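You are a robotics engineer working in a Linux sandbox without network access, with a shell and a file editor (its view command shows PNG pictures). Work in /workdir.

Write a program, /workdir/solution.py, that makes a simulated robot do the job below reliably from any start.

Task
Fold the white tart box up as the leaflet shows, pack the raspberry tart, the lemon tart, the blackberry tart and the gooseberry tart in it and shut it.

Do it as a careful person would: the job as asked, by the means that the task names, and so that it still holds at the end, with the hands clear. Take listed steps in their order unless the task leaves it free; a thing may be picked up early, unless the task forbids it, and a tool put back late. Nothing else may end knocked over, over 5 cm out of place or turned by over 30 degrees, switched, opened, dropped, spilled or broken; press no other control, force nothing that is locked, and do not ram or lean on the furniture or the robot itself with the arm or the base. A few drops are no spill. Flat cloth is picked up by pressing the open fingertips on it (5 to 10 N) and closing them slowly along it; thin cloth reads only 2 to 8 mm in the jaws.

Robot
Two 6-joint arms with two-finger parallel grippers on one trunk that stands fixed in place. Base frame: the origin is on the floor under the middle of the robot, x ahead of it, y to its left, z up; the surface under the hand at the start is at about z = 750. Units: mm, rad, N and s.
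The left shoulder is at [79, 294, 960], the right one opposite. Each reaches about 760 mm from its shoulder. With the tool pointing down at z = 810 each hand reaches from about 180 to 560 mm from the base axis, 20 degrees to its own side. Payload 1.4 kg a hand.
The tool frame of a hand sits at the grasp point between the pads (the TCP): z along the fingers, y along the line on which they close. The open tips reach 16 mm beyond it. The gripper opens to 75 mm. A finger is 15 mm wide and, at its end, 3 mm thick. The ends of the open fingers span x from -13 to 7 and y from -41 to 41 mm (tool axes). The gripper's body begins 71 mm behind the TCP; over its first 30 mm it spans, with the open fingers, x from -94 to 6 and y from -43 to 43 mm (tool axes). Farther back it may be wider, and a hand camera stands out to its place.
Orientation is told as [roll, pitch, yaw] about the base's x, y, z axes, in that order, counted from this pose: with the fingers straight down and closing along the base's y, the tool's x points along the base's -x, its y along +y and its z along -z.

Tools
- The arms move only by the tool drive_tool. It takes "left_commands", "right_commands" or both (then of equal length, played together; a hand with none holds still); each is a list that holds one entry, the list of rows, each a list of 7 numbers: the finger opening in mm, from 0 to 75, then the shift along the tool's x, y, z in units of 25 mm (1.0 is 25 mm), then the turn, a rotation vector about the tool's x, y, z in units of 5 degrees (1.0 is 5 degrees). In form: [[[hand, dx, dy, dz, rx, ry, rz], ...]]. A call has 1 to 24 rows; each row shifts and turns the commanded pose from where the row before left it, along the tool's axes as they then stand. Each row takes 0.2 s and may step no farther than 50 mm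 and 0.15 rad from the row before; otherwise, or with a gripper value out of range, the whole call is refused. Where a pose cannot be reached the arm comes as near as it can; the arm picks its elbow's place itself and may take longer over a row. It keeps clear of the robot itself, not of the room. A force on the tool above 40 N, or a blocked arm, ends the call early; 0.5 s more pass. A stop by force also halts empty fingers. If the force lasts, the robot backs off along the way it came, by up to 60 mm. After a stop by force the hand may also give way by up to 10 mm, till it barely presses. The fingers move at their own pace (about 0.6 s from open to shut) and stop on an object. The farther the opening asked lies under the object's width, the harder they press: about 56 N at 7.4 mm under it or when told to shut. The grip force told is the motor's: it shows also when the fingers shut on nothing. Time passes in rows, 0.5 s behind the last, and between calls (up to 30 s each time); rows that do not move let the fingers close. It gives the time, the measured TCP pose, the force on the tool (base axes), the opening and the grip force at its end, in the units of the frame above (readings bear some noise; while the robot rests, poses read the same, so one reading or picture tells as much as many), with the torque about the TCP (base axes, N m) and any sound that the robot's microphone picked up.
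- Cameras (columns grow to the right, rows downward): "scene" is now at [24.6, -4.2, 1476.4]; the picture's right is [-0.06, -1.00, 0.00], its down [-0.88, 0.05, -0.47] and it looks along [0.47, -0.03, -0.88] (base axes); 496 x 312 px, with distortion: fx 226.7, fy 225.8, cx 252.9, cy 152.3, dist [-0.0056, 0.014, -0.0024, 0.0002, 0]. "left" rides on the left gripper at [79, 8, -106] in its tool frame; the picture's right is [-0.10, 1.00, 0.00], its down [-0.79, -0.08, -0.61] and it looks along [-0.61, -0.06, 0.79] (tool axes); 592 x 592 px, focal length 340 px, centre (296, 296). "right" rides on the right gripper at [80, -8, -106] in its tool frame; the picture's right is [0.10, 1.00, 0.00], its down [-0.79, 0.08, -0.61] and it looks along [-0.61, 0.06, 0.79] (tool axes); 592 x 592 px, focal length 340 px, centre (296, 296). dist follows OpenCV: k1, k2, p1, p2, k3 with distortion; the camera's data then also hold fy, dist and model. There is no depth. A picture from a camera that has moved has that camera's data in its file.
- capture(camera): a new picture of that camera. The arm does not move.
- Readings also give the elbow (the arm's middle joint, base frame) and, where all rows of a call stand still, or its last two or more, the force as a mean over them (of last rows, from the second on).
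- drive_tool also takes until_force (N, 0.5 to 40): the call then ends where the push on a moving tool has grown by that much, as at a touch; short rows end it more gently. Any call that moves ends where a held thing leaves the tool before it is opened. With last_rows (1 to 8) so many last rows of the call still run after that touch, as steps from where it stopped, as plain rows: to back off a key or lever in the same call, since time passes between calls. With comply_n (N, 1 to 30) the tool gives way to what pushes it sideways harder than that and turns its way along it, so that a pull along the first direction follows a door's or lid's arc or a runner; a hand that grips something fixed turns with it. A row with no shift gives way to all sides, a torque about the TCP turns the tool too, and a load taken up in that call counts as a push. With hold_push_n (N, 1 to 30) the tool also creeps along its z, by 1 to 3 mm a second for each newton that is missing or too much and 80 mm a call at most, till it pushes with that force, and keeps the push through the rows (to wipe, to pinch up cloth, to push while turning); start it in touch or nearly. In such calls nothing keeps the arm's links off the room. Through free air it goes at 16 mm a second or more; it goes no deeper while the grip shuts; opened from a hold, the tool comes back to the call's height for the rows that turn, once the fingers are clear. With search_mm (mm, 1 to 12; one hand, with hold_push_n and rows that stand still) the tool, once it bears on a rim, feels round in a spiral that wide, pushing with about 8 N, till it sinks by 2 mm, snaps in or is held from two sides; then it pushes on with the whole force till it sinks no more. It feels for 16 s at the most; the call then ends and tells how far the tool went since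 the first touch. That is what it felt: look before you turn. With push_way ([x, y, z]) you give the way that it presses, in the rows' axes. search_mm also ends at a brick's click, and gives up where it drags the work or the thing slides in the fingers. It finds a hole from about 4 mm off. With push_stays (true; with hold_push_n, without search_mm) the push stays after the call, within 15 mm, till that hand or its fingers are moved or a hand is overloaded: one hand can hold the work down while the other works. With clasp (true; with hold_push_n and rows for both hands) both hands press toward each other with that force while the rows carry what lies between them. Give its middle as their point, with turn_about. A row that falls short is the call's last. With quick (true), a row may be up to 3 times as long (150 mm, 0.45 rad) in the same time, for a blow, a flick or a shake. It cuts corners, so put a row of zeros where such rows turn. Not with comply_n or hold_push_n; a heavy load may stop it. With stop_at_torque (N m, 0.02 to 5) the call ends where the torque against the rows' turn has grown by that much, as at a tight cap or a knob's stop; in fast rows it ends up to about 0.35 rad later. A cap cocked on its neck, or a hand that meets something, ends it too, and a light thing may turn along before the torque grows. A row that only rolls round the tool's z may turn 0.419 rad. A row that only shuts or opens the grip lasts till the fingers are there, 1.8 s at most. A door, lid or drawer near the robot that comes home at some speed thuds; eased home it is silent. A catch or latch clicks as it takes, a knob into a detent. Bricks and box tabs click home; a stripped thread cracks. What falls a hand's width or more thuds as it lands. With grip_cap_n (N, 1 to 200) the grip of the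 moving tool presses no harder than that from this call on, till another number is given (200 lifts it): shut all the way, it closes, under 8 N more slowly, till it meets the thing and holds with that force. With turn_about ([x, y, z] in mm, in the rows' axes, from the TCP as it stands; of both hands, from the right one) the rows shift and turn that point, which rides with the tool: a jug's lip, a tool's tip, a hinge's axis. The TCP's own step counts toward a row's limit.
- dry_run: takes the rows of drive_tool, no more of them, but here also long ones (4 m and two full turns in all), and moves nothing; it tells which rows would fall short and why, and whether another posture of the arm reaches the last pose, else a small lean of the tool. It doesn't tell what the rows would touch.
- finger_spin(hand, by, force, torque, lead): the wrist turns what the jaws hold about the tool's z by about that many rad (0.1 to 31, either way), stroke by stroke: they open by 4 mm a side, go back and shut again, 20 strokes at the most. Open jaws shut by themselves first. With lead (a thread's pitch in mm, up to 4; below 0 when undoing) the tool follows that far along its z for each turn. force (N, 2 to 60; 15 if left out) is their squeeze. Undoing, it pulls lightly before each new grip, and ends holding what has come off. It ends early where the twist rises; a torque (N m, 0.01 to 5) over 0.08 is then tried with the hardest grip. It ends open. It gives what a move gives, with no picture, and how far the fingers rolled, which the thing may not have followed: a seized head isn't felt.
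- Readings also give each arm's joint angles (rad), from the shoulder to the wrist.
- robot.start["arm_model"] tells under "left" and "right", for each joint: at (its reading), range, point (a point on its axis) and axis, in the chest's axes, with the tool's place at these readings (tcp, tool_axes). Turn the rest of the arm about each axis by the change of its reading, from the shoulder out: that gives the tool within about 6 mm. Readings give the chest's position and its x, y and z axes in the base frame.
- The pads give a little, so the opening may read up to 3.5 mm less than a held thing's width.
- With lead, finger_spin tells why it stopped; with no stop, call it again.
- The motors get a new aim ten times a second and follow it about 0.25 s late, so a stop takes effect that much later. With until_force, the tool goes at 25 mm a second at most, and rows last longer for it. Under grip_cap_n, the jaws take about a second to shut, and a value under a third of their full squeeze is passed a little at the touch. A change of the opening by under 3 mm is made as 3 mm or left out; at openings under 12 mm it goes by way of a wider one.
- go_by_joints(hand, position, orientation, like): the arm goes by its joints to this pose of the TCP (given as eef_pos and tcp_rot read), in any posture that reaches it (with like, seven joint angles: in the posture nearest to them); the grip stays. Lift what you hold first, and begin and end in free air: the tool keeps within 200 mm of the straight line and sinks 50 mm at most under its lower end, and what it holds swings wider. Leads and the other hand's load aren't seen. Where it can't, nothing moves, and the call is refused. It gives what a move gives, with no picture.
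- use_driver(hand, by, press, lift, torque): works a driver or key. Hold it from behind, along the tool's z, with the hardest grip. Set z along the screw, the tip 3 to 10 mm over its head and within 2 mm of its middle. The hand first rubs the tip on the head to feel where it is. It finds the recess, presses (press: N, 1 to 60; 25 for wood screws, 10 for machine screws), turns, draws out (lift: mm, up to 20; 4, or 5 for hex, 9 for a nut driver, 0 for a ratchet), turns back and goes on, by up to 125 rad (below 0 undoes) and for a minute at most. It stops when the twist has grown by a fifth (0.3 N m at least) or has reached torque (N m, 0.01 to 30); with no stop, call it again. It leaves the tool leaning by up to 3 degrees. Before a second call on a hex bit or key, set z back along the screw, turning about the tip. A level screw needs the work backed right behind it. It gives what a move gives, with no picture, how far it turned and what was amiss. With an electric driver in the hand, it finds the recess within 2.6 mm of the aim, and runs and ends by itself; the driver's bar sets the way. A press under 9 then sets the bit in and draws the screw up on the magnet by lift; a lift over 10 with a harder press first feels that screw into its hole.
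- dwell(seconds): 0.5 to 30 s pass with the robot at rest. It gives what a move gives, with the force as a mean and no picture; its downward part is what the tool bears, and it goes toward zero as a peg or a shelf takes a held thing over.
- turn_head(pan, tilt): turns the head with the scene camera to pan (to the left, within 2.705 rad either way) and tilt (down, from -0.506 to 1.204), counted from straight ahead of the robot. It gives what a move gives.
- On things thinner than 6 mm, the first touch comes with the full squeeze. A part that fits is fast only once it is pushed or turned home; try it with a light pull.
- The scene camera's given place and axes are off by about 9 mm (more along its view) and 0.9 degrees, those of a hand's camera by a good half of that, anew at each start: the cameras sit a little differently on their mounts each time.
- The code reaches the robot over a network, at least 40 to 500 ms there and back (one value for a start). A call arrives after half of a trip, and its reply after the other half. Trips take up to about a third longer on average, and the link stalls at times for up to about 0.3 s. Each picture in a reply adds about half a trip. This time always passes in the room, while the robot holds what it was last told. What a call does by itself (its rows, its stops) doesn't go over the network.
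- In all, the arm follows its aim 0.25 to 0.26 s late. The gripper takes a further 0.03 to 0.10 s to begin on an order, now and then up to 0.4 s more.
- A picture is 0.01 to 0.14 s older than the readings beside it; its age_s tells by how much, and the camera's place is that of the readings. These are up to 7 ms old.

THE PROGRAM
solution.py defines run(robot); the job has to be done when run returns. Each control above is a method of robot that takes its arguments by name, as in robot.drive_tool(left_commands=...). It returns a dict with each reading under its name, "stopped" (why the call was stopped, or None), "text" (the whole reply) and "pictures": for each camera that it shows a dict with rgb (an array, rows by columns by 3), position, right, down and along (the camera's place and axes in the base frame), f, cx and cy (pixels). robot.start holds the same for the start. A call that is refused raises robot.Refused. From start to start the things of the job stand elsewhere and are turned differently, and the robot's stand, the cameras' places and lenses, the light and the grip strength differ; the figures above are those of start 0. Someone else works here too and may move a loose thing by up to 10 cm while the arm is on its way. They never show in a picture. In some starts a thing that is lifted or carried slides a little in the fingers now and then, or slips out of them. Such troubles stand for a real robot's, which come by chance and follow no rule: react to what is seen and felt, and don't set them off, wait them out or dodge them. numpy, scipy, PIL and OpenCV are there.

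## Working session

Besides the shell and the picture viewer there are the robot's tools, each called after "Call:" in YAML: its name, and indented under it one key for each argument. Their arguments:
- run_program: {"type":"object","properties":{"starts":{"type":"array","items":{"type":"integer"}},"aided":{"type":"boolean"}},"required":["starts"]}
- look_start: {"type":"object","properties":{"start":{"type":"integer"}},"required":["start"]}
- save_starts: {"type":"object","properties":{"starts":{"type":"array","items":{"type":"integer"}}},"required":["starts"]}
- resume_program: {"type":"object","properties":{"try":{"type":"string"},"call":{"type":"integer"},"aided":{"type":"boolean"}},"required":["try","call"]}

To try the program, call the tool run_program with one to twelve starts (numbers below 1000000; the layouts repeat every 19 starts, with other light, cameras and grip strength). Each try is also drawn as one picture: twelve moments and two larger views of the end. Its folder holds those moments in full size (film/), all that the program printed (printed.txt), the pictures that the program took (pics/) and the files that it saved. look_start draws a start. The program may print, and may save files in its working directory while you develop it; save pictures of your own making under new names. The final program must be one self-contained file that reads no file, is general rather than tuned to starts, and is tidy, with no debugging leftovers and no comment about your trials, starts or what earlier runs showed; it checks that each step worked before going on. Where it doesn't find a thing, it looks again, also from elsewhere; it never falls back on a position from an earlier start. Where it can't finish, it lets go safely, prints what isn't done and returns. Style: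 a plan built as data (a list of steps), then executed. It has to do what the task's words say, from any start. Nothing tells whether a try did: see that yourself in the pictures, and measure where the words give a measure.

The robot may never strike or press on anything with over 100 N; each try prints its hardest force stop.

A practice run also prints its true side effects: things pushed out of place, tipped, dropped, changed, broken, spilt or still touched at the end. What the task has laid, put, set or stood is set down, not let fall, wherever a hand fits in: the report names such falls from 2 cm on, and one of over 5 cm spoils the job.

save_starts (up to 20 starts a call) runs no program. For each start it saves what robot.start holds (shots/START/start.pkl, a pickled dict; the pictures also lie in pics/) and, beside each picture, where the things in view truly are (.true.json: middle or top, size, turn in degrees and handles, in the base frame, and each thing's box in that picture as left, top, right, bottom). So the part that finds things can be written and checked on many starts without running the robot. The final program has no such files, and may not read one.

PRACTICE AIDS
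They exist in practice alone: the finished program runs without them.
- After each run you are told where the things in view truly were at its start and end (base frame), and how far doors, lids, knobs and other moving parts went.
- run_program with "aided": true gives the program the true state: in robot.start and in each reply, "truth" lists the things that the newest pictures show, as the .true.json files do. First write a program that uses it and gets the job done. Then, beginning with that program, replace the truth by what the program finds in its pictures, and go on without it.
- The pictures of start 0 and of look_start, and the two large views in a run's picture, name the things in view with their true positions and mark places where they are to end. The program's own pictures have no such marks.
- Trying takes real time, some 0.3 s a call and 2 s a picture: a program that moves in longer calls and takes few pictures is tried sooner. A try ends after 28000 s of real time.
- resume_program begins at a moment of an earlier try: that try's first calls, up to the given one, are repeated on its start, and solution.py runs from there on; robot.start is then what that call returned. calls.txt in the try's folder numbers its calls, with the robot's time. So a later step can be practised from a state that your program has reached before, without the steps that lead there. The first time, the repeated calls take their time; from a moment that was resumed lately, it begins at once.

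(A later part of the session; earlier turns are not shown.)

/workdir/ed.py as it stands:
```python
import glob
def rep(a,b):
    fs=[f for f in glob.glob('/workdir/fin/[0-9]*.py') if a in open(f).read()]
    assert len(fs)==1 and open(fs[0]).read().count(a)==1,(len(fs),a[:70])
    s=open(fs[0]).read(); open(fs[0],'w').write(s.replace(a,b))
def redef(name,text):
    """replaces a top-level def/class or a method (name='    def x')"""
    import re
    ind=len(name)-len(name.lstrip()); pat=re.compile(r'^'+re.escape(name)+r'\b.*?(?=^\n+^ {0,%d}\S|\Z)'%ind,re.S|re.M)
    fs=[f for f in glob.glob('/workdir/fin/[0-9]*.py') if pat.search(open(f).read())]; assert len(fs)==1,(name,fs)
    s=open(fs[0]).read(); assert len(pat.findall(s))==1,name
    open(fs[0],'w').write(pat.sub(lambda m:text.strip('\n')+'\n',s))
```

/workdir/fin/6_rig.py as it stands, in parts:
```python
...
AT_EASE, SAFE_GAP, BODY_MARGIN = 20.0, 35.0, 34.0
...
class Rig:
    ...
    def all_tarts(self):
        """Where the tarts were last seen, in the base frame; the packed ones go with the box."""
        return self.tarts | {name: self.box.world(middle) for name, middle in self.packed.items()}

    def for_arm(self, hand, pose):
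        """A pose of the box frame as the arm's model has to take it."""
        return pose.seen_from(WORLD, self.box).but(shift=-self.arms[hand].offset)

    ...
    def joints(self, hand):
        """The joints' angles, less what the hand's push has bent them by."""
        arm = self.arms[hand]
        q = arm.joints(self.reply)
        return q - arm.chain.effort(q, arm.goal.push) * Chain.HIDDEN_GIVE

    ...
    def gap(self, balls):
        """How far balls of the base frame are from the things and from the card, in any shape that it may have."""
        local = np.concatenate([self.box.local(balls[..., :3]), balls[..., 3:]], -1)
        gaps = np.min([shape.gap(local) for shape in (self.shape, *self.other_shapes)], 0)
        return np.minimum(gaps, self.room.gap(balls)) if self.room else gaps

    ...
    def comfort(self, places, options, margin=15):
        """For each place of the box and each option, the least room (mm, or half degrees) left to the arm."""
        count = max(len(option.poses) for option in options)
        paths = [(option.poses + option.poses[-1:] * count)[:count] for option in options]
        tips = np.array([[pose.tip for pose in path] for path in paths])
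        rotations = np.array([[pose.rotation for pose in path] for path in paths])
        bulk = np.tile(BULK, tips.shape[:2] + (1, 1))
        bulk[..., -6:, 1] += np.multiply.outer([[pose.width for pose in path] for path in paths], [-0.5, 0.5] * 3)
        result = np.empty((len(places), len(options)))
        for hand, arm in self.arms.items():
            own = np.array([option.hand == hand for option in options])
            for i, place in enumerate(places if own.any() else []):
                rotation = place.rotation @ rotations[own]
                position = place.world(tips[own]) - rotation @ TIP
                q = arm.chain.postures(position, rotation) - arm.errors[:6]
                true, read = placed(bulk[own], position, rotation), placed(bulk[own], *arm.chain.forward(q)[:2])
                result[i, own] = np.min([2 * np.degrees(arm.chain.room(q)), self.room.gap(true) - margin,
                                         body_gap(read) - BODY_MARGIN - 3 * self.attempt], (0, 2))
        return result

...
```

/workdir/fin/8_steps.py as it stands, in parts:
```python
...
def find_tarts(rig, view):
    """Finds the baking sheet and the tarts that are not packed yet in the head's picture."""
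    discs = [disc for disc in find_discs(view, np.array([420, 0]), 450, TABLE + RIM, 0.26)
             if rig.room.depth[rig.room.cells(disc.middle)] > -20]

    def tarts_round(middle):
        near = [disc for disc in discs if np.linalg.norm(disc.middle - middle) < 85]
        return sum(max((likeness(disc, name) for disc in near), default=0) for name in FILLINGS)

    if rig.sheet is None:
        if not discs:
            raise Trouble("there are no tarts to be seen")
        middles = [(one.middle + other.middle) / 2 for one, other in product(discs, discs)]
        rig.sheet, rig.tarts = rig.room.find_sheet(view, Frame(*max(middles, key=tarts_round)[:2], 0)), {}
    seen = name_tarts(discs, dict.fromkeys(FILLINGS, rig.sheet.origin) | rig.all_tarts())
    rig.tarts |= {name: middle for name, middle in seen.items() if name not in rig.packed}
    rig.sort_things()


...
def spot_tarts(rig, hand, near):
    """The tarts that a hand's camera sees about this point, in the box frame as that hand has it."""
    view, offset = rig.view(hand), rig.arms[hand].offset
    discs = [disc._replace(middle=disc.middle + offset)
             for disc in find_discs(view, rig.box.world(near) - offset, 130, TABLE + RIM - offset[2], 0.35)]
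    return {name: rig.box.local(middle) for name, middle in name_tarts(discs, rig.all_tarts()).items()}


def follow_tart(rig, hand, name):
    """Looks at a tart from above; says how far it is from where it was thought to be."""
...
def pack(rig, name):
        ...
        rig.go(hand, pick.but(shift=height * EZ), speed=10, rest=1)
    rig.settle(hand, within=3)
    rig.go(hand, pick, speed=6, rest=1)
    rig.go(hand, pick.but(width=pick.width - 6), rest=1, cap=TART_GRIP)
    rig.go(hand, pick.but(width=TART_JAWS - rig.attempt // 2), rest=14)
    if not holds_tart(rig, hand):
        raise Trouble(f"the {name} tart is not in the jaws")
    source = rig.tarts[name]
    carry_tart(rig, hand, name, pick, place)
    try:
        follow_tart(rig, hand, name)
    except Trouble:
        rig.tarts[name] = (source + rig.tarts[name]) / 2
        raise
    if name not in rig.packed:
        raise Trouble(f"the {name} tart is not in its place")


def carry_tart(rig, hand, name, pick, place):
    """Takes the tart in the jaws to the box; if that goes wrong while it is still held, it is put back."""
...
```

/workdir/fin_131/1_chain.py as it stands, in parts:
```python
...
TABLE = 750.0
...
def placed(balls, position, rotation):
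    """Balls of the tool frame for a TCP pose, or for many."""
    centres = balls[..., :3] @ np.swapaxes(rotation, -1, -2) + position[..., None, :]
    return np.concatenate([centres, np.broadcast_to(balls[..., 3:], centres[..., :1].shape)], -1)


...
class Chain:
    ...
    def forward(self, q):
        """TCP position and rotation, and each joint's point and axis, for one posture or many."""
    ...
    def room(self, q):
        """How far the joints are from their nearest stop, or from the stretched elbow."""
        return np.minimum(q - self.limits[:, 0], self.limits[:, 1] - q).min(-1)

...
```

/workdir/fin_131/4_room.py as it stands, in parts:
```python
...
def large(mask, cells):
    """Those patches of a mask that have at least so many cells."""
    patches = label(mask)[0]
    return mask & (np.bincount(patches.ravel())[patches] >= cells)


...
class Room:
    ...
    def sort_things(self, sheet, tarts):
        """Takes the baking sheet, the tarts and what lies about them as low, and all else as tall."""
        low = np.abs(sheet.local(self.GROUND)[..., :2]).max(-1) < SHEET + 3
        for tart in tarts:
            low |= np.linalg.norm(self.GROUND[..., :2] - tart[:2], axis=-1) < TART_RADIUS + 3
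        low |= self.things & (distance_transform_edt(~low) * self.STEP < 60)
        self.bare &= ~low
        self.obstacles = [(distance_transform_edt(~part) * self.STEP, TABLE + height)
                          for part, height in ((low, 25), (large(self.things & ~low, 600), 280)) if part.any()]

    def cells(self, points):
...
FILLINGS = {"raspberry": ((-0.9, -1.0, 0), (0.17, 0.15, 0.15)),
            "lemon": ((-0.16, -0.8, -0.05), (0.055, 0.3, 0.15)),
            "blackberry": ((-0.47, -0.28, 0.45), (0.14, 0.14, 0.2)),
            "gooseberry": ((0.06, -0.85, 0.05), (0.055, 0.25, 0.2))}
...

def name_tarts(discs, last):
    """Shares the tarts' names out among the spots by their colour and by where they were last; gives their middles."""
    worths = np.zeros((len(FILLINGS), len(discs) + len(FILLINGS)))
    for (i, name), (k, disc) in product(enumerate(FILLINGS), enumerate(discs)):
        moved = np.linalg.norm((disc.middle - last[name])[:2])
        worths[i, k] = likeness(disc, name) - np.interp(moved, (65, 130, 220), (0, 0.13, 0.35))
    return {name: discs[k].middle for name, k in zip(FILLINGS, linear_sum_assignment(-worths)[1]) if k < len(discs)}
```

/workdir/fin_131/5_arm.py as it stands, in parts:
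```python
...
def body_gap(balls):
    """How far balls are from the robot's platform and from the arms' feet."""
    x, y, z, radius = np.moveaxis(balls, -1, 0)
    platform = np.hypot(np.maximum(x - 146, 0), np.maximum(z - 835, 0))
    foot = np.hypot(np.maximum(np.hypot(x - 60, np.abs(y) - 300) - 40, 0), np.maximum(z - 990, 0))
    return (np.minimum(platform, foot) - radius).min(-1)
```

```bash
cd /workdir && cat > e133.py <<'EOF'
from ed import *
rep('''        self.bare &= ~low
        self.obstacles = [(distance_transform_edt(~part) * self.STEP, TABLE + height)
                          for part, height in ((low, 25), (large(self.things & ~low, 600), 280)) if part.any()]
''','''        tall = large(self.things & ~low, 600)
        tall |= ~self.bare & ~low & (self.depth > 15) & (distance_transform_edt(~tall) * self.STEP < 80)
        self.bare &= ~low
        self.obstacles = [(distance_transform_edt(~part) * self.STEP, TABLE + height)
                          for part, height in ((low, 25), (tall, 280)) if part.any()]
''')
rep('''        """Takes the baking sheet, the tarts and what lies about them as low, and all else as tall."""''',
'''        """Takes the sheet, the tarts and what lies about them as low; all else, with its pale fringe, as tall."""''')
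EOF
python3 e133.py; cat dry.py | head -80; (time Q=1 python3 dry.py 131/113 2 > o113.txt 2>&1) 2>&1 | grep real; tail -70 o113.txt | cut -c1-200
```

```text
"""dry.py RUN STEP [upto]: plays the plan from a checkpoint on an ideal robot with ideal sight (planner check)"""
import sys,os,glob,pickle,base64,time,numpy as np,types
from scipy.spatial.transform import Rotation as R
run,step=sys.argv[1],int(sys.argv[2]); ck=None if run[0]=='L' else sorted(glob.glob('/workdir/runs/'+run.replace('/','_start')+('' if '/' in run else '*')+f'/ck_{step:02d}_*.pkl'))[-1]
src='\n\n'.join(open(f).read() for f in sorted(glob.glob('/workdir/fin/[0-9]*.py')))+'\n\n'+open('/workdir/devf.py').read()
d=f'/tmp/dry{os.getpid()}'; os.makedirs(d); os.chdir(d); open('s.py','w').write(src)
G={'__name__':'sol'}; exec(compile(src,d+'/s.py','exec'),G); G['RESUME']=ck and base64.b64encode(open(ck,'rb').read()); G['UPTO']=int(sys.argv[3]) if len(sys.argv)>3 else 99
G['checkpoint']=lambda *a:None; G['dump']=lambda o:None; G['tstate']=lambda:''; G['_print']=lambda *a,**k:print(*a,**k) if 'file' in k else None
import re
def bad(l):
    if l.startswith('=='): S['step']=l.split()[1]; return False
    m=re.search(r'comfort(-?\d+) cost(-?\d+)',l); g=re.search(r'gap(-?\d+)',l); w=re.search(r'worth\[(.*)\] space(-?\d+)',l)
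    b=l[0]=='!' or l[0]==' ' or (m and (int(m[1])<7 or int(m[2])>11)) or (g and int(g[1])<31) or (w and (min(map(int,w[1].split(',')))<5 or int(w[2])<8))
    if b: print(S['step'],re.sub(r' [zx]\[.*?\]| hint\(.*?\)','',l.strip())[:110])
    return False
S={}; Rig=G['_Rig']
def call(rig,control,**k):
    S['rig']=rig; r=rig.reply=dict(rig.reply); r['text']=''; r['stopped']=None; G['DEV']['n']+=1; r['t']+=0.8+k.get('seconds',0)
    rig.clicks=2
    for h in G['HANDS']:
        for row in k.get(h+'_commands',[[]])[0]:
            assert np.linalg.norm(row[1:4])*25<=50 and np.linalg.norm(row[4:])*np.radians(5)<=.15,row
            r['t']+=.2; r[h+'_width']=max(row[0],45 if rig.arms[h].cap==2.5 else 2.5 if rig.arms[h].cap>30 else 65); r[h+'_gripper_force']=53
_go=G['_go']
def go(rig,h,*a,**k):
    _go(rig,h,*a,**k); arm=rig.arms[h]; r=rig.reply; q=np.array(r[h+'_joint angles']); q[G['Chain'].JOINTS]=arm.q
    p,m=arm.chain.forward(arm.q)[:2]; r[h+'_joint angles']=q; r[h+'_eef_pos']=p; r[h+'_tcp_rot']=R.from_matrix(m@G['DOWN']).as_euler('xyz')
    o=rig.arms[G['OTHER'][h]]; b=arm.balls(arm.q,arm.goal.width); g=G['gap_between'](b,o.balls(o.q,o.goal.width)); room=np.degrees(arm.chain.room(arm.q)); bg=G['body_gap'](b[:-7]); rg=rig.room.gap(b)
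    if g<25 or room<1.5 or bg<28 or (rg<5 and G['DEV']['step'] not in range(14,19)): G['say'](f"! tight {h} arms{g:.0f} joints{room:.1f} body{bg:.0f} things{rg:.0f} at{G['I'](rig.goal(h).tip)}")
G['_go']=go; Rig.call=call
Rig.sight=lambda *a,**k:None
def survey(rig,*a,**k): rig.park(*G['HANDS'])
Rig.survey=survey
G['find_tarts']=lambda rig,v:None
G['see_lid']=lambda rig:rig.inspect({})
G['spot_tarts']=lambda rig,h,near:{k:rig.box.local(p) for k,p in rig.all_tarts().items()}
G['FIRST']=int(os.environ['F']) if 'F' in os.environ else None
start={}
if not ck:
    import json
    n=run[1:]; start=pickle.load(open(f'/workdir/shots/{n}/start.pkl','rb')); T={t['name']:t for cam in ('right','left','scene') for t in json.load(open(f'/workdir/shots/{n}/pics/000_{cam}.true.json'))['things']}
    def setup(rig):
        b=T['white tart box']; rig.box=G['Frame'](*b['centre'][:2],b['yaw']%360-180); G['dump']=lambda o:None
        for h in G['HANDS']: rig.view(h)
        v=rig.view('scene'); room=rig.room=G['Room'](v,rig.box,rig.shape); sh=T['small baking sheet']; rig.sheet=G['Frame'](*sh['centre'][:2],sh['yaw'])
        room.things|=np.abs(G['Frame'](*sh['centre'][:2],sh['yaw']).local(room.GROUND)[...,:2]).max(-1)<88; room.bare&=~room.things; room.sort_things(rig.sheet,[])
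        rig.tarts={k:np.array(T[k+' tart']['centre'],float) for k in G['FILLINGS'] if k+' tart' in T}; rig.park(*G['HANDS'])
    G['PLAN0'][:2]=[G['Step']('setup',setup),G['Step']('nothing',lambda r:None)]
t=time.time(); G['run'](types.SimpleNamespace(start=start)); 
print(''.join(l[:int(os.environ.get('W',150))].rstrip()+'\n' for l in open('log.txt') if not l.startswith(' #') and (not os.environ.get('Q') or bad(l))),'cpu',round(time.time()-t)); os.system(f'rm -r {d}')
real	1m9.805s
3 * best_place [370,-250,-10]->[330,-215,-36] worth[15] space0
3 ! tight right arms503 joints9.4 body161 things-17 at[-62,45,16]
4 * choose right comfort-49 cost0 far front ear al8 lean90 f-1.0
4 * choose right comfort-45 cost0 near back ear al8 lean90 f1.0
4 * choose right comfort6 cost0 near front ear al-8 lean-90 f-1.0
4 ! tight right arms111 joints16.0 body265 things-7 at[99,122,88]
4 ! tight right arms85 joints16.0 body256 things-7 at[99,122,33]
4 ! tight right arms117 joints43.3 body209 things-2 at[64,61,33]
4 ! tight right arms88 joints43.0 body173 things-2 at[52,93,33]
4 ! tight right arms88 joints43.0 body173 things-2 at[52,93,33]
4 ! tight right arms106 joints32.5 body200 things-2 at[52,93,88]
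4 ! tight right arms245 joints12.1 body256 things1 at[99,-126,33]
4 ! tight left arms260 joints33.4 body170 things4 at[0,174,44]
4 ! tight left arms271 joints33.5 body166 things4 at[0,174,20]
4 ! tight left arms279 joints33.2 body165 things4 at[0,174,4]
4 ! tight left arms58 joints33.3 body171 things4 at[0,174,50]
8 * best_place [380,-185,-10]->[395,-150,-18] worth[16] space7
9 * best_place [395,-150,-18]->[290,-170,20] worth[11] space-20 5s
9 * choose right comfort5 cost5 far side al45 lean20 f-1
10 * best_place [290,-170,20]->[380,-150,-62] worth[8] space0 13s
10 * choose right comfort20 cost12 far wing al-30 lean36 f1
11 * best_place [380,-150,-62]->[410,-175,-86] worth[16] space0 15s
12 * choose right comfort-51 cost0 near wing al0 lean0 f1
12 * best_place [410,-175,-86]->[415,-135,-2] worth[16,20] space7
13 * choose right comfort-25 cost0 far wing al0 lean0 f-1
15 * best_place [370,-135,-10]->[370,-135,-10] worth[-3,20,8,19,5,18,16,20] space12
15 * best_place [370,-135,-10]->[370,-135,-10] worth[-3,20,8,19] space12
16 * best_route right comfort10 cost25 at[35,-39,12]
18 * best_route left comfort4 cost12 at[35,29,12]
19 * best_route right comfort4 cost2 at[-37,34,12]
19 ! tight right arms164 joints23.7 body124 things-3 at[-81,251,12]
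19 ! tight right arms164 joints23.7 body124 things-3 at[-81,251,12]
19 ! tight right arms164 joints23.7 body124 things-3 at[-81,251,12]
21 !! The box is folded, packed and shut.
 cpu 69
```

```bash
cd /workdir && grep -E '^(==|\* best_place|!)' runs/131_start113/log.txt | cut -c1-170 | head -70; sed -i 's/^\(.*\)$/\1/' /dev/null; W=170 python3 dry.py 131/113 2 5 | grep -E '^(==|\* best_place|\* choose|!)' | cut -c1-190
```

```text
== 0 find the blank and the tarts #0 t0 B[332,-243,-12] 
== 1 learn the arms' errors #4 t9 B[332,-243,-12] 
== 2 stand one side up #35 t79 B[332,-243,-12] 
!#122 stopped in row 24 (right hand): the force on the tool passed its limit at 40 N (the readings are from after th
!! stand one side up: stopped in row 24 (right hand): the force on the tool passed its limit at 40 N (the readings are from after the stop); the commanded pose is now the
* best_place [269,-245,-9]->[340,-230,-2] hint(385, -230, -10) worth[19] space12 
== 3 stand the other side up #168 t471 B[336,-228,-1] FBe-18 FFe-17 FS88
* best_place [338,-233,-1]->[385,-250,-10] hint(385, -225, -10) worth[20] space22 
* best_place [387,-243,-8]->[387,-243,-8] hint(385, -225, -10) worth[20] space17 
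* best_place [379,-240,-7]->[379,-240,-7] hint(385, -225, -10) worth[20] space17 
!#211 stopped in row 1 (right hand): the force on the tool passed its limit at 40 N (the readings are from after the
!! stand the other side up: stopped in row 1 (right hand): the force on the tool passed its limit at 40 N (the readings are from after the stop); the commanded pose is no
* best_place [383,-243,-8]->[383,-243,-8] hint(385, -225, -10) worth[20] space17 
* best_place [388,-252,-10]->[405,-190,-28] hint(360, -215, -20) worth[15] space12 
== 4 turn the four ears in #240 t692 B[401,-190,-28] FBe-18 FFe-7 FS88 NBe-15 NFe-14 NS88
* best_place [406,-191,-27]->[360,-310,0] hint(390, -260, 0) worth[20,13,20,20,15,20,20,18] space43 4s
== 5 raise the front wall #303 t900 B[346,-311,-2] FBe86 FFe81 FS89 NBe89 NFe82 NS89
* best_place [348,-313,-2]->[348,-313,-2] hint(390, -275, 5) worth[17] space67 
== 6 bend the wall top over #319 t953 B[343,-317,-2] FBe86 FFe80 FS84 FW43 NBe89 NFe84 NS88
* best_place [347,-321,-1]->[380,-185,-10] hint(380, -185, -10) worth[20,20] space21 
== 7 lock the inner wall #344 t1039 B[376,-179,-10] FBe86 FFe86 FS89 FW50 IW2 NBe88 NFe86 NS88 WT60
* best_place [382,-181,-8]->[380,-185,-10] hint(380, -185, -10) worth[20,20] space30 
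!#360  heard: click, click
== 8 raise the back wall #366 t1099 B[376,-178,-10] FBe86 FFe90 FS90 FW90 IW100 NBe88 NFe90 NS90 WT80
* best_place [382,-181,-8]->[410,-150,-18] hint(380, -100, -10) worth[17] space14 
== 9 start the near wing #381 t1153 B[403,-146,-18] BW34 FBe87 FFe90 FS90 FW90 IW100 NBe88 NFe90 NS90 WT80
* best_place [407,-152,-17]->[335,-170,12] hint(410, -170, 12) worth[14] space21 9s
== 10 bend the far wing #403 t1229 B[327,-163,13] BW34 FBe87 FFe90 FS90 FW90 IW100 NBe88 NFe90 NS90 NW67 WT80
* best_place [328,-163,13]->[470,-100,-78] hint(410, -150, -70) worth[17] space0 19s
== 11 bend the near wing #425 t1320 B[459,-95,-77] BW34 FBe87 FFe90 FS90 FW90 FWg90 IW100 NBe88 NFe90 NS90 NW67 WT80
* best_place [463,-99,-78]->[463,-99,-78] hint(410, -150, -70) worth[17] space0 
== 12 press the near wing in #436 t1358 B[448,-140,-85] BW33 FBe86 FFe90 FS90 FW90 FWg90 IW100 LID3 NBe88 NFe90 NS90 NW85 WT80
* best_place [454,-146,-86]->[430,-160,-10] hint(400, -110, -10) worth[20,20] space28 
* best_place [431,-162,-13]->[431,-162,-13] hint(400, -110, -10) worth[20,20] space27 
== 13 press the far wing in #483 t1503 B[431,-155,-12] BW30 FBe86 FFe90 FS90 FW90 FWg90 IW100 LID4 NBe88 NFe90 NS90 NW98 WT80
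* best_place [433,-158,-13]->[433,-158,-13] hint(400, -110, -10) worth[16,18] space27 
== 14 fold the flap in #502 t1569 B[426,-151,-11] BW30 FBe86 FFe90 FS90 FW90 FWg99 IW100 LID4 NBe88 NFe90 NS90 NW98 WT80
* best_place [424,-155,-11]->[424,-155,-11] hint(410, -130, 0) worth[19] space28 
== 15 set the box ready #514 t1615 B[425,-145,-10] BW30 FBe86 FFe90 FL67 FS90 FW90 FWg99 IW100 LID4 NBe88 NFe90 NS90 NW98 WT80
* best_place [426,-146,-10]->[485,-30,0] hint(410, -130, 0) worth[-3,19,8,18,20,18,19,20] space5 
* best_place [426,-146,-10]->[485,-30,0] hint(410, -130, 0) worth[-3,19,8,18] space5 
== 16 pack the raspberry tart #526 t1652 B[477,-29,0] BW31 FBe86 FFe90 FL67 FS90 FW90 FWg99 IW100 LID3 NBe88 NFe90 NS90 NW98 WT80
!#539 stopped in row 7 (left hand): the held thing left the tool; the commanded pose is now the measured one
== 17 pack the lemon tart #554 t1719 B[477,-29,0] BW31 FBe86 FFe90 FL67 FS90 FW90 FWg99 IW100 LID3 NBe88 NFe90 NS90 NW98 WT80
!#566 stopped in row 5 (right hand): the held thing left the tool; the commanded pose is now the measured one
== 18 pack the blackberry tart #580 t1779 B[477,-29,0] BW31 FBe86 FFe90 FL67 FS90 FW90 FWg99 IW100 LID3 NBe88 NFe90 NS90 NW98 WT80
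== 19 pack the gooseberry tart #606 t1847 B[477,-29,0] BW31 FBe86 FFe90 FL67 FS90 FW90 FWg99 IW100 LID3 NBe88 NFe90 NS90 NW98 WT80
== 20 see that all four are in #630 t1908 B[477,-29,0] BW31 FBe86 FFe90 FL67 FS90 FW90 FWg99 IW100 LID3 NBe88 NFe90 NS90 NW98 WT80
== 21 shut the lid #643 t1948 B[477,-29,0] BW31 FBe86 FFe90 FL67 FS90 FW90 FWg99 IW100 LID3 NBe88 NFe90 NS90 NW98 WT80
!! The box is folded, packed and shut.
== end #685 t2092 B[475,-17,1] BW88 FBe89 FFe90 FL85 FS90 FW90 FWg99 IW99 LID94 NBe89 NFe90 NS90 NW98 WT80
== 2 stand one side up #35 t79
* choose right comfort20 cost2 far side al22 lean0 f-1
* choose right comfort20 cost-14 far side al22 lean0 f-1
* best_place [334,-244,-12]->[340,-330,-10] hint(385, -230, -10) worth[19] space23
== 3 stand the other side up #67 t189
* best_place [340,-330,-10]->[370,-250,-10] hint(385, -225, -10) worth[20] space17
* choose right comfort50 cost2 far side al45 lean20 f-1
* choose right comfort24 cost0 near side al0 lean0 f-1
* best_place [370,-250,-10]->[370,-250,-10] hint(385, -225, -10) worth[20] space17
* choose right comfort24 cost-17 near side al0 lean0 f-1
* best_place [370,-250,-10]->[330,-215,-36] hint(360, -215, -20) worth[15] space0
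! tight right arms503 joints9.4 body161 things-17 at[-62,45,16]
== 4 turn the four ears in #105 t316
* choose right comfort-49 cost0 far front ear al8 lean90 f-1.0
* choose right comfort31 cost3 far back ear al-8 lean-80 f1.0
* choose right comfort-45 cost0 near back ear al8 lean90 f1.0
* choose right comfort6 cost0 near front ear al-8 lean-90 f-1.0
* best_place [330,-215,-36]->[345,-310,0] hint(390, -260, 0) worth[8,16,19,18,9,20,20,9] space47
* choose right comfort36 cost0 near side al0 lean0 f-1
* choose right comfort8 cost0 far front ear al8 lean90 f-1.0
* choose left comfort14 cost5 z[40,-69,-60] x[87,50,0] at[0,174,4]
! tight right arms111 joints16.0 body265 things-7 at[99,122,88]
! tight right arms85 joints16.0 body256 things-7 at[99,122,33]
! tight right arms117 joints43.3 body209 things-2 at[64,61,33]
! tight right arms88 joints43.0 body173 things-2 at[52,93,33]
! tight right arms88 joints43.0 body173 things-2 at[52,93,33]
! tight right arms106 joints32.5 body200 things-2 at[52,93,88]
* choose right comfort19 cost3 far back ear al-8 lean-80 f1.0
* choose left comfort14 cost-6 z[40,-69,-60] x[87,50,0] at[0,174,4]
! tight right arms245 joints12.1 body256 things1 at[99,-126,33]
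* choose right comfort20 cost0 near back ear al8 lean90 f1.0
* choose left comfort14 cost-6 z[40,-69,-60] x[87,50,0] at[0,174,4]
* choose right comfort18 cost0 near front ear al-8 lean-90 f-1.0
* choose left comfort21 cost11 z[-40,-69,-60] x[-87,50,0] at[0,174,4]
! tight left arms260 joints33.4 body170 things4 at[0,174,44]
! tight left arms271 joints33.5 body166 things4 at[0,174,20]
! tight left arms279 joints33.2 body165 things4 at[0,174,4]
! tight left arms58 joints33.3 body171 things4 at[0,174,50]
!! The box is folded, packed and shut.
== end #163 t499sed: couldn't edit /dev/null: not a regular file
```

```bash
cd /workdir && sed -n 1,136p fin/5_arm.py | grep -n -A22 'def balls'; grep -n -B1 -A12 '^HAND_BALLS\|^GRIPPER\|def balls' fin/1_chain.py | head -80
```

```text
62:    def balls(self, q, width):
63-        """The hand, wrist and forearm (the last seven) as balls in the base frame, for one posture or many."""
64-        position, rotation, points, _ = self.chain.forward(q + self.errors[:6])
65-        hand = hand_balls(width)
66-        shares = np.linspace(0, 1, 7)[:, None]
67-        centres = np.concatenate([hand[:, :3] @ np.swapaxes(rotation, -1, -2) + position[..., None, :],
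68-                                  points[..., 4:5, :], points[..., 3:5, :].mean(-2, keepdims=True),
69-                                  points[..., 2:3, :] * shares + points[..., 3:4, :] * (1 - shares)], -2)
70-        radii = np.broadcast_to(np.r_[hand[:, 3], np.full(9, 42.0)][:, None], centres.shape[:-1] + (1,))
71-        return np.concatenate([centres, radii], -1)
72-
73-    def cover(self, q, width):
74-        """Balls that cover all of the arm in a picture."""
75-        points = self.chain.forward(q + self.errors[:6])[2]
76-        links = np.r_[np.linspace(points[1], points[2], 8), np.linspace(points[2], points[3], 10)]
77-        return np.r_[self.balls(q, width) + [0, 0, 0, 9], np.c_[links, np.r_[np.full(8, 70), np.linspace(75, 52, 10)]]]
78-
79-    def rows_for(self, poses):
80-        """For each pose of the base frame the row of drive_tool and the arm's state after it."""
81-        q, lead, sent, rows = self.q, self.lead, self.sent, []
82-        for pose in poses:
83-            before, q = q, self.reach(pose.but(shift=self.trim), q)
84-            lead = np.clip(lead + 2 * (q - before), -Chain.FRICTION, Chain.FRICTION)
136-
137:    def balls(self):
138-        """The hand, and the wrist whichever way it is bent."""
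139-        balls = np.r_[hand_balls(self.width + 3), [(-44, 0, -168, 48)]]
140-        return placed(balls, self.tip - self.rotation @ TIP, self.rotation)
141-
142-
143-def read_pose(reply, hand):
144-    rotation = Rotation.from_euler("xyz", reply[hand + "_tcp_rot"]).as_matrix() @ DOWN
145-    return np.array(reply[hand + "_eef_pos"], float), rotation
146-
147-
148-class Chain:
149-    """The kinematics of one arm as its motors read it."""
```

```bash
cd /workdir && sed -i "s/things{rg:.0f} at/things{rg:.0f}(b{np.argmin([rig.room.gap(x[None]) for x in b])-len(b)} {G['I'](b[np.argmin([rig.room.gap(x[None]) for x in b])])}) at/" dry.py && W=170 python3 dry.py 131/113 2 5 | grep -E '^(==|! )' | cut -c1-190
```

```text
== 2 stand one side up #35 t79
== 3 stand the other side up #67 t189
! tight right arms503 joints9.4 body161 things-17(b-7 [496,-217,921,42]) at[-62,45,16]
== 4 turn the four ears in #105 t316
! tight right arms111 joints16.0 body265 things-7(b-9 [483,-227,1028,42]) at[99,122,88]
! tight right arms85 joints16.0 body256 things-7(b-9 [484,-226,973,42]) at[99,122,33]
! tight right arms117 joints43.3 body209 things-2(b-9 [478,-205,973,42]) at[64,61,33]
! tight right arms88 joints43.0 body173 things-2(b-9 [482,-215,973,42]) at[52,93,33]
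! tight right arms88 joints43.0 body173 things-2(b-9 [482,-215,973,42]) at[52,93,33]
! tight right arms106 joints32.5 body200 things-2(b-9 [481,-215,1028,42]) at[52,93,88]
! tight right arms245 joints12.1 body256 things1(b-9 [483,-435,976,42]) at[99,-126,33]
! tight left arms260 joints33.4 body170 things4(b-9 [488,-59,927,42]) at[0,174,44]
! tight left arms271 joints33.5 body166 things4(b-9 [489,-59,902,42]) at[0,174,20]
! tight left arms279 joints33.2 body165 things4(b-9 [489,-59,887,42]) at[0,174,4]
! tight left arms58 joints33.3 body171 things4(b-9 [488,-59,932,42]) at[0,174,50]
== end #163 t499
```

```bash
cd /workdir && grep -n -A16 'def forward' fin/1_chain.py; grep -n -A6 '^def placed' fin/*.py; cat > e134.py <<'EOF'
from ed import *
rep('''                          for part, height in ((low, 25), (tall, 280)) if part.any()]
''','''                          for part, height in ((low, 25), (tall, 120), (tall & np.roll(tall, 8, 0), 280)) if part.any()]
''')
rep('''        """Takes the sheet, the tarts and what lies about them as low; all else, with its pale fringe, as tall."""''',
'''        """The sheet and what lies about it are low. All else is tall and leans back, as the leaflet does."""''')
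rep('''                true, read = placed(bulk[own], position, rotation), placed(bulk[own], *arm.chain.forward(q)[:2])
                result[i, own] = np.min([2 * np.degrees(arm.chain.room(q)), self.room.gap(true) - margin,
                                         body_gap(read) - BODY_MARGIN - 3 * self.attempt], (0, 2))
''','''                *as_read, joints, _ = arm.chain.forward(q)
                true, read = placed(bulk[own], position, rotation), placed(bulk[own], *as_read)
                wrist = np.insert(joints[..., 3:4, :], 3, 42, -1)
                result[i, own] = np.min([2 * np.degrees(arm.chain.room(q)), self.room.gap(true) - margin,
                                         self.room.gap(wrist) - margin,
                                         body_gap(read) - BODY_MARGIN - 3 * self.attempt], (0, 2))
''')
EOF
python3 e134.py; (Q=1 python3 dry.py 131/113 2 > o113.txt 2>&1 &  Q=1 python3 dry.py 131/97 2 > o97.txt 2>&1; wait); cat o113.txt o97.txt | cut -c1-200
```

```text
173:    def forward(self, q):
174-        """TCP position and rotation, and each joint's point and axis, for one posture or many."""
175-        angles = (q - self.at)[..., None, None]
176-        turns = np.eye(3) + np.sin(angles) * self.skews + (1 - np.cos(angles)) * (self.skews @ self.skews)
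177-        rotation, shift = np.eye(3), np.zeros(3)
178-        points, axes = np.empty(q.shape + (3,)), np.empty(q.shape + (3,))
179-        for i in range(6):
180-            points[..., i, :], axes[..., i, :] = rotation @ self.points[i] + shift, rotation @ self.axes[i]
181-            rotation = rotation @ turns[..., i, :, :]
182-            shift = points[..., i, :] - rotation @ self.points[i]
183-        return rotation @ self.tcp + shift, rotation @ self.tool, points, axes
184-
185-    def step(self, q, to):
186-        """The TCP's shift and turn from one posture to another, in the tool's axes."""
187-        (start, end), (axes, rotation) = self.forward(np.array([q, to]))[:2]
188-        return np.r_[(end - start) @ axes, rotvec(axes.T @ rotation)]
189-
fin/1_chain.py:78:def placed(balls, position, rotation):
fin/1_chain.py-79-    """Balls of the tool frame for a TCP pose, or for many."""
fin/1_chain.py-80-    centres = balls[..., :3] @ np.swapaxes(rotation, -1, -2) + position[..., None, :]
fin/1_chain.py-81-    return np.concatenate([centres, np.broadcast_to(balls[..., 3:], centres[..., :1].shape)], -1)
fin/1_chain.py-82-
fin/1_chain.py-83-
fin/1_chain.py-84-def gap_between(a, b):
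3 * best_place [370,-250,-10]->[370,-250,-10] worth[-14] space17
3 * take_side_to right comfort-12 cost2 near side al-45 lean-20 f1
3 ! tight right arms635 joints-4.2 body156 things7(b-7 [479,-430,886,42]) at[-62,-45,16]
4 * choose right comfort-26 cost0 far front ear al8 lean90 f-1.0
4 * choose right comfort4 cost3 far back ear al-8 lean-80 f1.0
8 * best_place [380,-185,-10]->[395,-150,-18] worth[16] space7
9 * best_place [395,-150,-18]->[290,-170,20] worth[11] space-20 6s
9 * choose right comfort5 cost5 far side al45 lean20 f-1
10 * best_place [290,-170,20]->[380,-150,-62] worth[8] space0 14s
10 * choose right comfort20 cost12 far wing al-30 lean36 f1
11 * best_place [380,-150,-62]->[410,-175,-86] worth[16] space0 16s
12 * choose right comfort-51 cost0 near wing al0 lean0 f1
12 * best_place [410,-175,-86]->[415,-235,-2] worth[16,20] space7
13 * choose right comfort-20 cost0 far wing al0 lean0 f-1
15 * best_place [370,-135,-10]->[370,-135,-10] worth[-3,20,8,19,5,18,16,20] space12
15 * best_place [370,-135,-10]->[370,-135,-10] worth[-3,20,8,19] space12
16 * best_route right comfort10 cost25 at[35,-39,12]
18 * best_route left comfort4 cost12 at[35,29,12]
19 * best_route right comfort4 cost2 at[-37,34,12]
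19 ! tight right arms164 joints23.7 body124 things-3(b-46 [313,102,776,4]) at[-81,251,12]
19 ! tight right arms164 joints23.7 body124 things-3(b-46 [315,104,776,4]) at[-81,251,12]
19 ! tight right arms164 joints23.7 body124 things-3(b-46 [322,112,776,4]) at[-81,251,12]
21 !! The box is folded, packed and shut.
 cpu 75
4 * choose right comfort-47 cost0 far front ear al8 lean90 f-1.0
4 * choose right comfort-31 cost0 near back ear al8 lean90 f1.0
12 * choose right comfort4 cost0 near wing al0 lean0 f-1
16 * best_route left comfort4 cost6 at[35,-37,11]
17 * best_route left comfort4 cost4 at[-34,-36,11]
18 * best_route left comfort4 cost4 at[34,32,11]
19 * best_route left comfort4 cost3 at[-35,33,11]
19 ! tight left arms512 joints57.1 body161 things-4(b-46 [377,230,770,4]) at[-68,363,11]
19 ! tight left arms512 joints57.1 body161 things-4(b-46 [379,233,770,4]) at[-68,363,11]
19 ! tight left arms512 joints57.1 body161 things-4(b-46 [385,241,770,4]) at[-68,363,11]
21 !! The box is folded, packed and shut.
 cpu 71
```

```bash
cd /workdir && python3 - <<'EOF'
import ed
src=open('e134.py').read().replace('from ed import *','')
R=[]
exec(src,{'rep':lambda a,b:R.append((a,b))})
for a,b in R: ed.rep(b,a)
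EOF
diff -r fin fin_131; (Q=1 python3 dry.py 130/109 2 > o113.txt 2>&1 &  Q=1 python3 dry.py 131/107 2 > o97.txt 2>&1; wait); cat o113.txt o97.txt | cut -c1-200
```

```text
diff -r fin/4_room.py fin_131/4_room.py
88c88
<         """Takes the sheet, the tarts and what lies about them as low; all else, with its pale fringe, as tall."""
---
>         """Takes the baking sheet, the tarts and what lies about them as low, and all else as tall."""
93,94d92
<         tall = large(self.things & ~low, 600)
<         tall |= ~self.bare & ~low & (self.depth > 15) & (distance_transform_edt(~tall) * self.STEP < 80)
97c95
<                           for part, height in ((low, 25), (tall, 280)) if part.any()]
---
>                           for part, height in ((low, 25), (large(self.things & ~low, 600), 280)) if part.any()]
diff -r fin/6_rig.py fin_131/6_rig.py
271,273c271,272
<         box, seen = self.box, self.glance(hand, 25, 6)
<         if self.attempt < 2 and (not seen or self.box.distance(box) > 24):
<             self.box = box
---
>         seen = self.glance(hand, 25, 6)
>         if not seen and self.attempt < 2:
diff -r fin/8_steps.py fin_131/8_steps.py
258d257
<         rig.shape = rig.shape.but({ear: 45})
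452,453c451
<     unsure = {"lid": (shape["lid"] - 4, shape["lid"] + 36)} if name == "flap" else {}
<     rig.inspect(unsure | {name: (0, max(rest_after(top), shape[name]) + 14)})
---
>     rig.inspect({name: (0, max(rest_after(top), shape[name]) + 14)})
680d677
<     source = rig.tarts[name]
682,686c679
<     try:
<         follow_tart(rig, hand, name)
<     except Trouble:
<         rig.tarts[name] = (source + rig.tarts[name]) / 2
<         raise
---
>     follow_tart(rig, hand, name)
718c711
<     seen = rig.glance(hand, 25, 6)
---
>     seen = rig.glance(hand, 110, 25)
diff -r fin/9_plan.py fin_131/9_plan.py
45,46c45
<     unsure = {name: (-22, min(rig.shape[name] + 45, 88)) if name in EARS else (0, step.wanted.get(name, 74) + 28)
<               for name in names}
---
>     unsure = {name: (-22 if name in EARS else 0, step.wanted.get(name, 74) + 28) for name in names}
2 * best_place [353,-209,-20]->[353,-209,-20] worth[20] space0
3 * best_place [353,-209,-20]->[353,-209,-20] worth[18] space0
3 * best_place [353,-209,-20]->[353,-209,-20] worth[18] space0
3 * best_place [353,-209,-20]->[353,-209,-20] worth[11] space0
4 * choose right comfort-22 cost0 far front ear al8 lean90 f-1.0
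4 * choose right comfort-20 cost0 near back ear al8 lean90 f1.0
9 * best_place [410,-125,-10]->[320,-145,28] worth[14] space-20 11s
10 * best_place [320,-145,28]->[485,-125,-78] worth[17] space0 24s
11 * best_place [485,-125,-78]->[485,-125,-78] worth[17] space0
12 * choose right comfort-99 cost0 near wing al0 lean0 f1
16 * best_route right comfort4 cost6 at[36,-36,11]
17 * best_route right comfort4 cost2 at[-35,-36,11]
18 * best_route left comfort4 cost5 at[34,31,11]
19 * best_route right comfort4 cost1 at[-36,34,12]
19 ! tight right arms223 joints15.2 body228 things-4(b-46 [392,49,775,4]) at[14,198,12]
19 ! tight right arms223 joints15.2 body228 things-4(b-46 [394,50,775,4]) at[14,198,12]
19 ! tight right arms223 joints15.2 body228 things-3(b-46 [404,55,776,4]) at[14,198,12]
21 !! The box is folded, packed and shut.
 cpu 74
4 * choose right comfort-31 cost0 far front ear al8 lean90 f-1.0
4 * choose right comfort-7 cost0 near back ear al8 lean90 f1.0
12 * choose right comfort-124 cost0 near wing al0 lean0 f1
16 * best_route left comfort4 cost6 at[35,-37,11]
17 * best_route left comfort4 cost4 at[-34,-36,11]
18 * best_route left comfort4 cost4 at[34,32,11]
19 * best_route left comfort4 cost1 at[-31,34,12]
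19 ! tight left arms483 joints15.0 body120 things-4(b-46 [331,258,769,4]) at[-54,348,12]
19 ! tight left arms483 joints15.0 body123 things-4(b-46 [334,256,769,4]) at[-54,348,12]
19 ! tight left arms483 joints15.0 body132 things-4(b-46 [343,251,769,4]) at[-54,348,12]
21 !! The box is folded, packed and shut.
 cpu 76
```

```bash
cd /workdir && cat > e135.py <<'EOF'
from ed import *
rep('''    source = rig.tarts[name]
    carry_tart(rig, hand, name, pick, place)
    try:
        follow_tart(rig, hand, name)
    except Trouble:
        rig.tarts[name] = (source + rig.tarts[name]) / 2
        raise
    if name not in rig.packed:
''','''    carry_tart(rig, hand, name, pick, place)
    follow_tart(rig, hand, name)
    if name not in rig.packed:
''')
rep('''    seen = name_tarts(discs, dict.fromkeys(FILLINGS, rig.sheet.origin) | rig.all_tarts())
''','''    seen = name_tarts(discs, rig.haunts())
''')
rep('''name_tarts(discs, rig.all_tarts()).items()}''','''name_tarts(discs, rig.haunts()).items()}''')
rep('''def name_tarts(discs, last):
    """Shares the tarts' names out among the spots by their colour and by where they were last; gives their middles."""''',
'''def name_tarts(discs, haunts):
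    """Shares the tarts' names out among the spots by their colour and by where they may be; gives their middles."""''')
rep('''        moved = np.linalg.norm((disc.middle - last[name])[:2])
''','''        moved = min(np.linalg.norm((disc.middle - place)[:2]) for place in haunts[name])
''')
rep('''    def for_arm(self, hand, pose):''','''    def haunts(self):
        """Where each tart may be: where it was last seen and, unless it is packed, on the baking sheet."""
        last = dict.fromkeys(FILLINGS, self.sheet.origin) | self.all_tarts()
        return {name: [place] + [self.sheet.origin] * (name not in self.packed) for name, place in last.items()}

    def for_arm(self, hand, pose):''')
EOF
python3 e135.py; grep -n 'name_tarts' *.py fin/*.py | grep -v '^solution' | cut -c1-150 | head -20; awk 'length>120' fin/*.py; cat devf.py | head -120 | cut -c1-220
```

```text
e135.py:14:rep('''    seen = name_tarts(discs, dict.fromkeys(FILLINGS, rig.sheet.origin) | rig.all_tarts())
e135.py:15:''','''    seen = name_tarts(discs, rig.haunts())
e135.py:17:rep('''name_tarts(discs, rig.all_tarts()).items()}''','''name_tarts(discs, rig.haunts()).items()}''')
e135.py:18:rep('''def name_tarts(discs, last):
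e135.py:20:'''def name_tarts(discs, haunts):
sol_old.py:869:def name_tarts(discs, last):
sol_old.py:1571:    seen = name_tarts(discs, dict.fromkeys(FILLINGS, rig.sheet.origin) | rig.all_tarts())
sol_old.py:2163:    return {name: rig.box.local(middle) for name, middle in name_tarts(discs, rig.all_tarts()).items()}
tt4.py:9:    N=name_tarts(D,dict.fromkeys(FILLINGS,sheet))
u1.py:9:    t=time.time(); D=find_discs(v,np.array([420,100]),330,771); N=name_tarts(D,list(FILLINGS))
fin/4_room.py:150:def name_tarts(discs, haunts):
fin/8_steps.py:18:    seen = name_tarts(discs, rig.haunts())
fin/8_steps.py:622:    return {name: rig.box.local(middle) for name, middle in name_tarts(discs, rig.haunts()).items()}
# ===== DEV HOOKS (not part of the final program)
import pickle, io, base64, builtins, time, traceback
builtins.DEVG = globals(); RESUME = FIRST = None; SPLIT = 0; TRIES = 9; UPTO = 99; DEV = {'n': 0, 'A': {}, 'B': None, 'T': {}, 'step': 0}
np.set_printoptions(linewidth=200, suppress=True, precision=1)
SHORT = {'right side': 'NS', 'left side': 'FS', 'right front ear': 'NFe', 'left front ear': 'FFe', 'right back ear': 'NBe', 'left back ear': 'FBe',
         'front wall': 'FW', 'wall top': 'WT', 'inner wall': 'IW', 'back wall': 'BW', 'lid': 'LID', 'right lid wing': 'NW', 'left lid wing': 'FWg', 'lid flap': 'FL'}
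MINE = {'NS': 'near side', 'FS': 'far side', 'NFe': 'near front ear', 'FFe': 'far front ear', 'NBe': 'near back ear', 'FBe': 'far back ear', 'FW': 'front wall', 'WT': 'wall top', 'IW': 'inner wall', 'BW': 'back wall', 'L
INV = {v: k for k, v in MINE.items()}
def say(*a):
    with open('log.txt', 'a') as f: print(*a, file=f)
def I(v): return str(np.round(v).astype(int).tolist()).replace(' ', '')
def learn(r):
    for t in r.get('truth', []):
        n = t['name']
        if n == 'white tart box': DEV['B'] = t
        elif 'now' in t and n[15:] in SHORT: DEV['A'][SHORT[n[15:]]] = t['now']
        elif n.endswith(' tart') or 'sheet' in n: DEV['T'][n.split()[0]] = t
def tframe():
    b = DEV['B']; return b and Frame(b['centre'][0], b['centre'][1], b['yaw'] % 360 - 180)
def tstate():
    b = DEV['B']
    return (f"B{I(tframe().values)}" + (f"z{b['centre'][2]:.0f}" if b['centre'][2] > 753 else '') + ' ' + ' '.join(f"{k}{v:.0f}" for k, v in sorted(DEV['A'].items()) if abs(v) >= 1.5)) if b else ''
def dump(o):
    with open('rec.pkl', 'ab') as f: pickle.dump(o, f)
_call = Rig.call
def call(self, control, **kw):
    _call(self, control, **kw); DEV['n'] += 1; r = self.reply; learn(r)
    dump(dict(n=DEV['n'], control=control, r={k: v for k, v in r.items() if k != 'pictures'}))
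    extra = [l for l in r['text'].split('\n') if 'heard' in l or 'out of reach' in l]
    if r['stopped'] or extra: say(f"!#{DEV['n']}", (r['stopped'] or '')[:110], *extra)
    if control == 'dwell': say(f" #{DEV['n']} dwell", tstate())
Rig.call = call
_go = Rig.go
def go(self, hand, *a, **kw):
    if SPLIT and len(a) > 1 and kw.get('speed', 99) <= SPLIT:
        for p in a[:-1]: go(self, hand, p, **{**kw, 'rest': 0})
        a = a[-1:]
    try: _go(self, hand, *a, **kw)
    finally:
        r = self.reply; g, w = self.goal(hand), self.where(hand)
        say(f" #{DEV['n']} {hand[0]} g{I(g.tip)} e{I(w.tip - g.tip)} w{w.width:.1f} G{r[hand + '_gripper_force']:.0f} F{I(np.array(r[hand + '_contact_force']) @ self.box.rotation)}", tstate())
Rig.go = go
_view = Rig.view
def view(self, camera):
    v = _view(self, camera); DEV['view'] = v
    dump(dict(n=DEV['n'], control='view', camera=camera, png=cv2.imencode('.png', v.rgb)[1], focal=v.focal, centre=v.centre, pose=v.pose, hidden=np.packbits(v.hidden), backed=np.packbits(v.backed),
              usual=self.tints.get(camera), box=self.box.values, angles=self.shape.angles, B=DEV['B'], A=dict(DEV['A']), T=dict(DEV['T']), step=DEV['step']))
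    return v
Rig.view = view
_locate = locate
def locate(view, box, shape, reach, swing, unsure):
    dump(dict(n=DEV['n'], control='locate', args=(reach, swing, unsure)))
    try: f = _locate(view, box, shape, reach, swing, unsure)
    except Trouble: say(f"? #{DEV['n']} locate failed r{reach}", tstate()); raise
    t = tframe()
    say(f"= #{DEV['n']} {'scene' if view.size[0] < 500 else 'hand'} r{reach} share{f.share:.2f} len{f.length:.0f} moved{I(f.box.values - box.values)}", f"err{I(f.box.values - t.values)} cam{I(f.pose[0] - view.pose[0])}" 
        *[f"{INV[k]}={f.shape[k]:.0f}/{DEV['A'].get(INV[k], -99):.0f}" for k in INV if k in unsure or (t and abs(f.shape[k] - DEV['A'].get(INV[k], f.shape[k])) > 6)])
    return f
locate.__globals__['locate'] = locate
def traced(name, text):
    f = globals()[name]
    def g(*a, **k):
        t = time.process_time(); o = f(*a, **k); t = time.process_time() - t
        say(f"* {name}", text(o, *a, **k), f"{t:.0f}s" if t > 3 else ''); return o
    globals()[name] = g
def otext(rig, o):
    d = o.detail; d = d[0] if isinstance(d, tuple) else d; d = getattr(d, 'grip', d)
    return f"{o.hand} comfort{rig.comfort([rig.box], [o])[0, 0]:.0f} cost{o.cost:.0f} " + (f"{d.name} al{d.along:.0f} lean{d.lean:.0f} f{d.flip}" if isinstance(d, Grip) else f"z{I(o.poses[-1].rotation[:, 2] * 100)} x{I(o
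traced('choose', lambda o, rig, *a: otext(rig, o))
traced('take_side_to', lambda o, rig, *a: otext(rig, o))
traced('best_route', lambda o, rig, *a: otext(rig, o))
traced('best_place', lambda o, rig, demands, hint, *a: f"{I(rig.box.values)}->{I(o.values)} hint{hint} worth{I([rig.worth([o], d).max() for d in demands])} space{free_space(rig, [o], ON_TABLE)[0]:.0f}")
traced('fit_errors', lambda o, arms, guess: f"moved{I(o.values - guess.values)} " + (f"err{(o.values - tframe().values).round(1)} " if DEV['B'] else '') + ' '.join(f"{a.hand} n{len(a.sightings)} rms{np.sqrt(np.mean(a.mis
traced('find_tarts', lambda o, rig, v: ' '.join(f"{k[0]}{I(p[:2] - DEV['T'][k]['centre'][:2]) if k in DEV['T'] else I(p[:2])}" for k, p in rig.tarts.items()) + f" sheet{rig.sheet is not None and I(rig.sheet.values)}")
traced('spot_tarts', lambda o, rig, hand, near: ' '.join(f"{k[0]}{I(p[:2])}" + (f"/{I(tframe().local(DEV['T'][k]['centre']))}" if k in DEV['T'] else '') for k, p in o.items()))
_CLS = {k: v for k, v in globals().items() if isinstance(v, type) and v.__module__ == Rig.__module__}
class _P(pickle.Pickler):
    def persistent_id(s, o): return 'robot' if o is DEV.get('robot') else None
    def reducer_override(s, o):
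        if isinstance(o, type) and _CLS.get(o.__name__) is o: return eval, (f"__import__('builtins').DEVG['_CLS']['{o.__name__}']",)
        return NotImplemented
def checkpoint(rig, i):
    import zlib
    r = copy(rig); r.reply = {k: v for k, v in rig.reply.items() if k != 'pictures'}; r.last_views = {}
    for h, v in rig.last_views.items():
        v = copy(v); v.rgb = v.tint = v.tone = None; v.dark = v.backed = v.hidden; r.last_views[h] = v
    f = io.BytesIO(); _P(f).dump((r, {k: v for k, v in DEV.items() if k not in ('robot', 'view')}))
    open(f"ck_{i:02d}_{DEV['n']}.pkl", 'wb').write(zlib.compress(f.getvalue()))
_carry_out = carry_out
def carry_out(rig, step):
    i = DEV['step'] = PLAN0.index(step); checkpoint(rig, i); say(f"== {i} {step.name} #{DEV['n']} t{rig.reply['t']:.0f}", tstate())
    return _carry_out(rig, step)
_recover = recover
def recover(rig, step):
    DEV['f'] = DEV.get('f', 0) + 1
    if DEV['f'] >= TRIES: raise KeyError('enough')
    return _recover(rig, step)
_print = print
def print(*a, **k):
    if 'file' not in k: say('!!', *a)
    _print(*a, **k)
_run, _Rig, PLAN0 = run, Rig, list(PLAN)
def run(robot):
    import zlib
    DEV['robot'] = robot; learn(robot.start); g = globals(); first = 0
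    if RESUME:
        class U(pickle.Unpickler):
            def persistent_load(s, pid): return robot
        rig, d = U(io.BytesIO(zlib.decompress(base64.b64decode(RESUME)))).load(); DEV.update(d); rig.sheet = Frame(*rig.sheet[:2], 0) if isinstance(rig.sheet, np.ndarray) else rig.sheet; rig.__dict__.setdefault('other_sh
    else: rig = Rig(robot)
    PLAN[:] = PLAN0[first:UPTO]; g['Rig'] = lambda r: rig
    try: _run(robot)
    except KeyError as e: say('!! CRASH', '' if 'enough' in str(e) else traceback.format_exc()[-900:])
    except Exception: say('!! CRASH', traceback.format_exc()[-900:])
    finally: g['Rig'] = _Rig
    if UPTO < len(PLAN0): DEV['step'] = UPTO; checkpoint(rig, UPTO)
    say(f"== end #{DEV['n']} t{rig.reply['t']:.0f}", tstate())
_see_lid = see_lid
def see_lid(rig):
    _see_lid(rig); say('* see_lid', I([rig.shape[k] for k in (*HINGES, 'flap')]), tstate())
```

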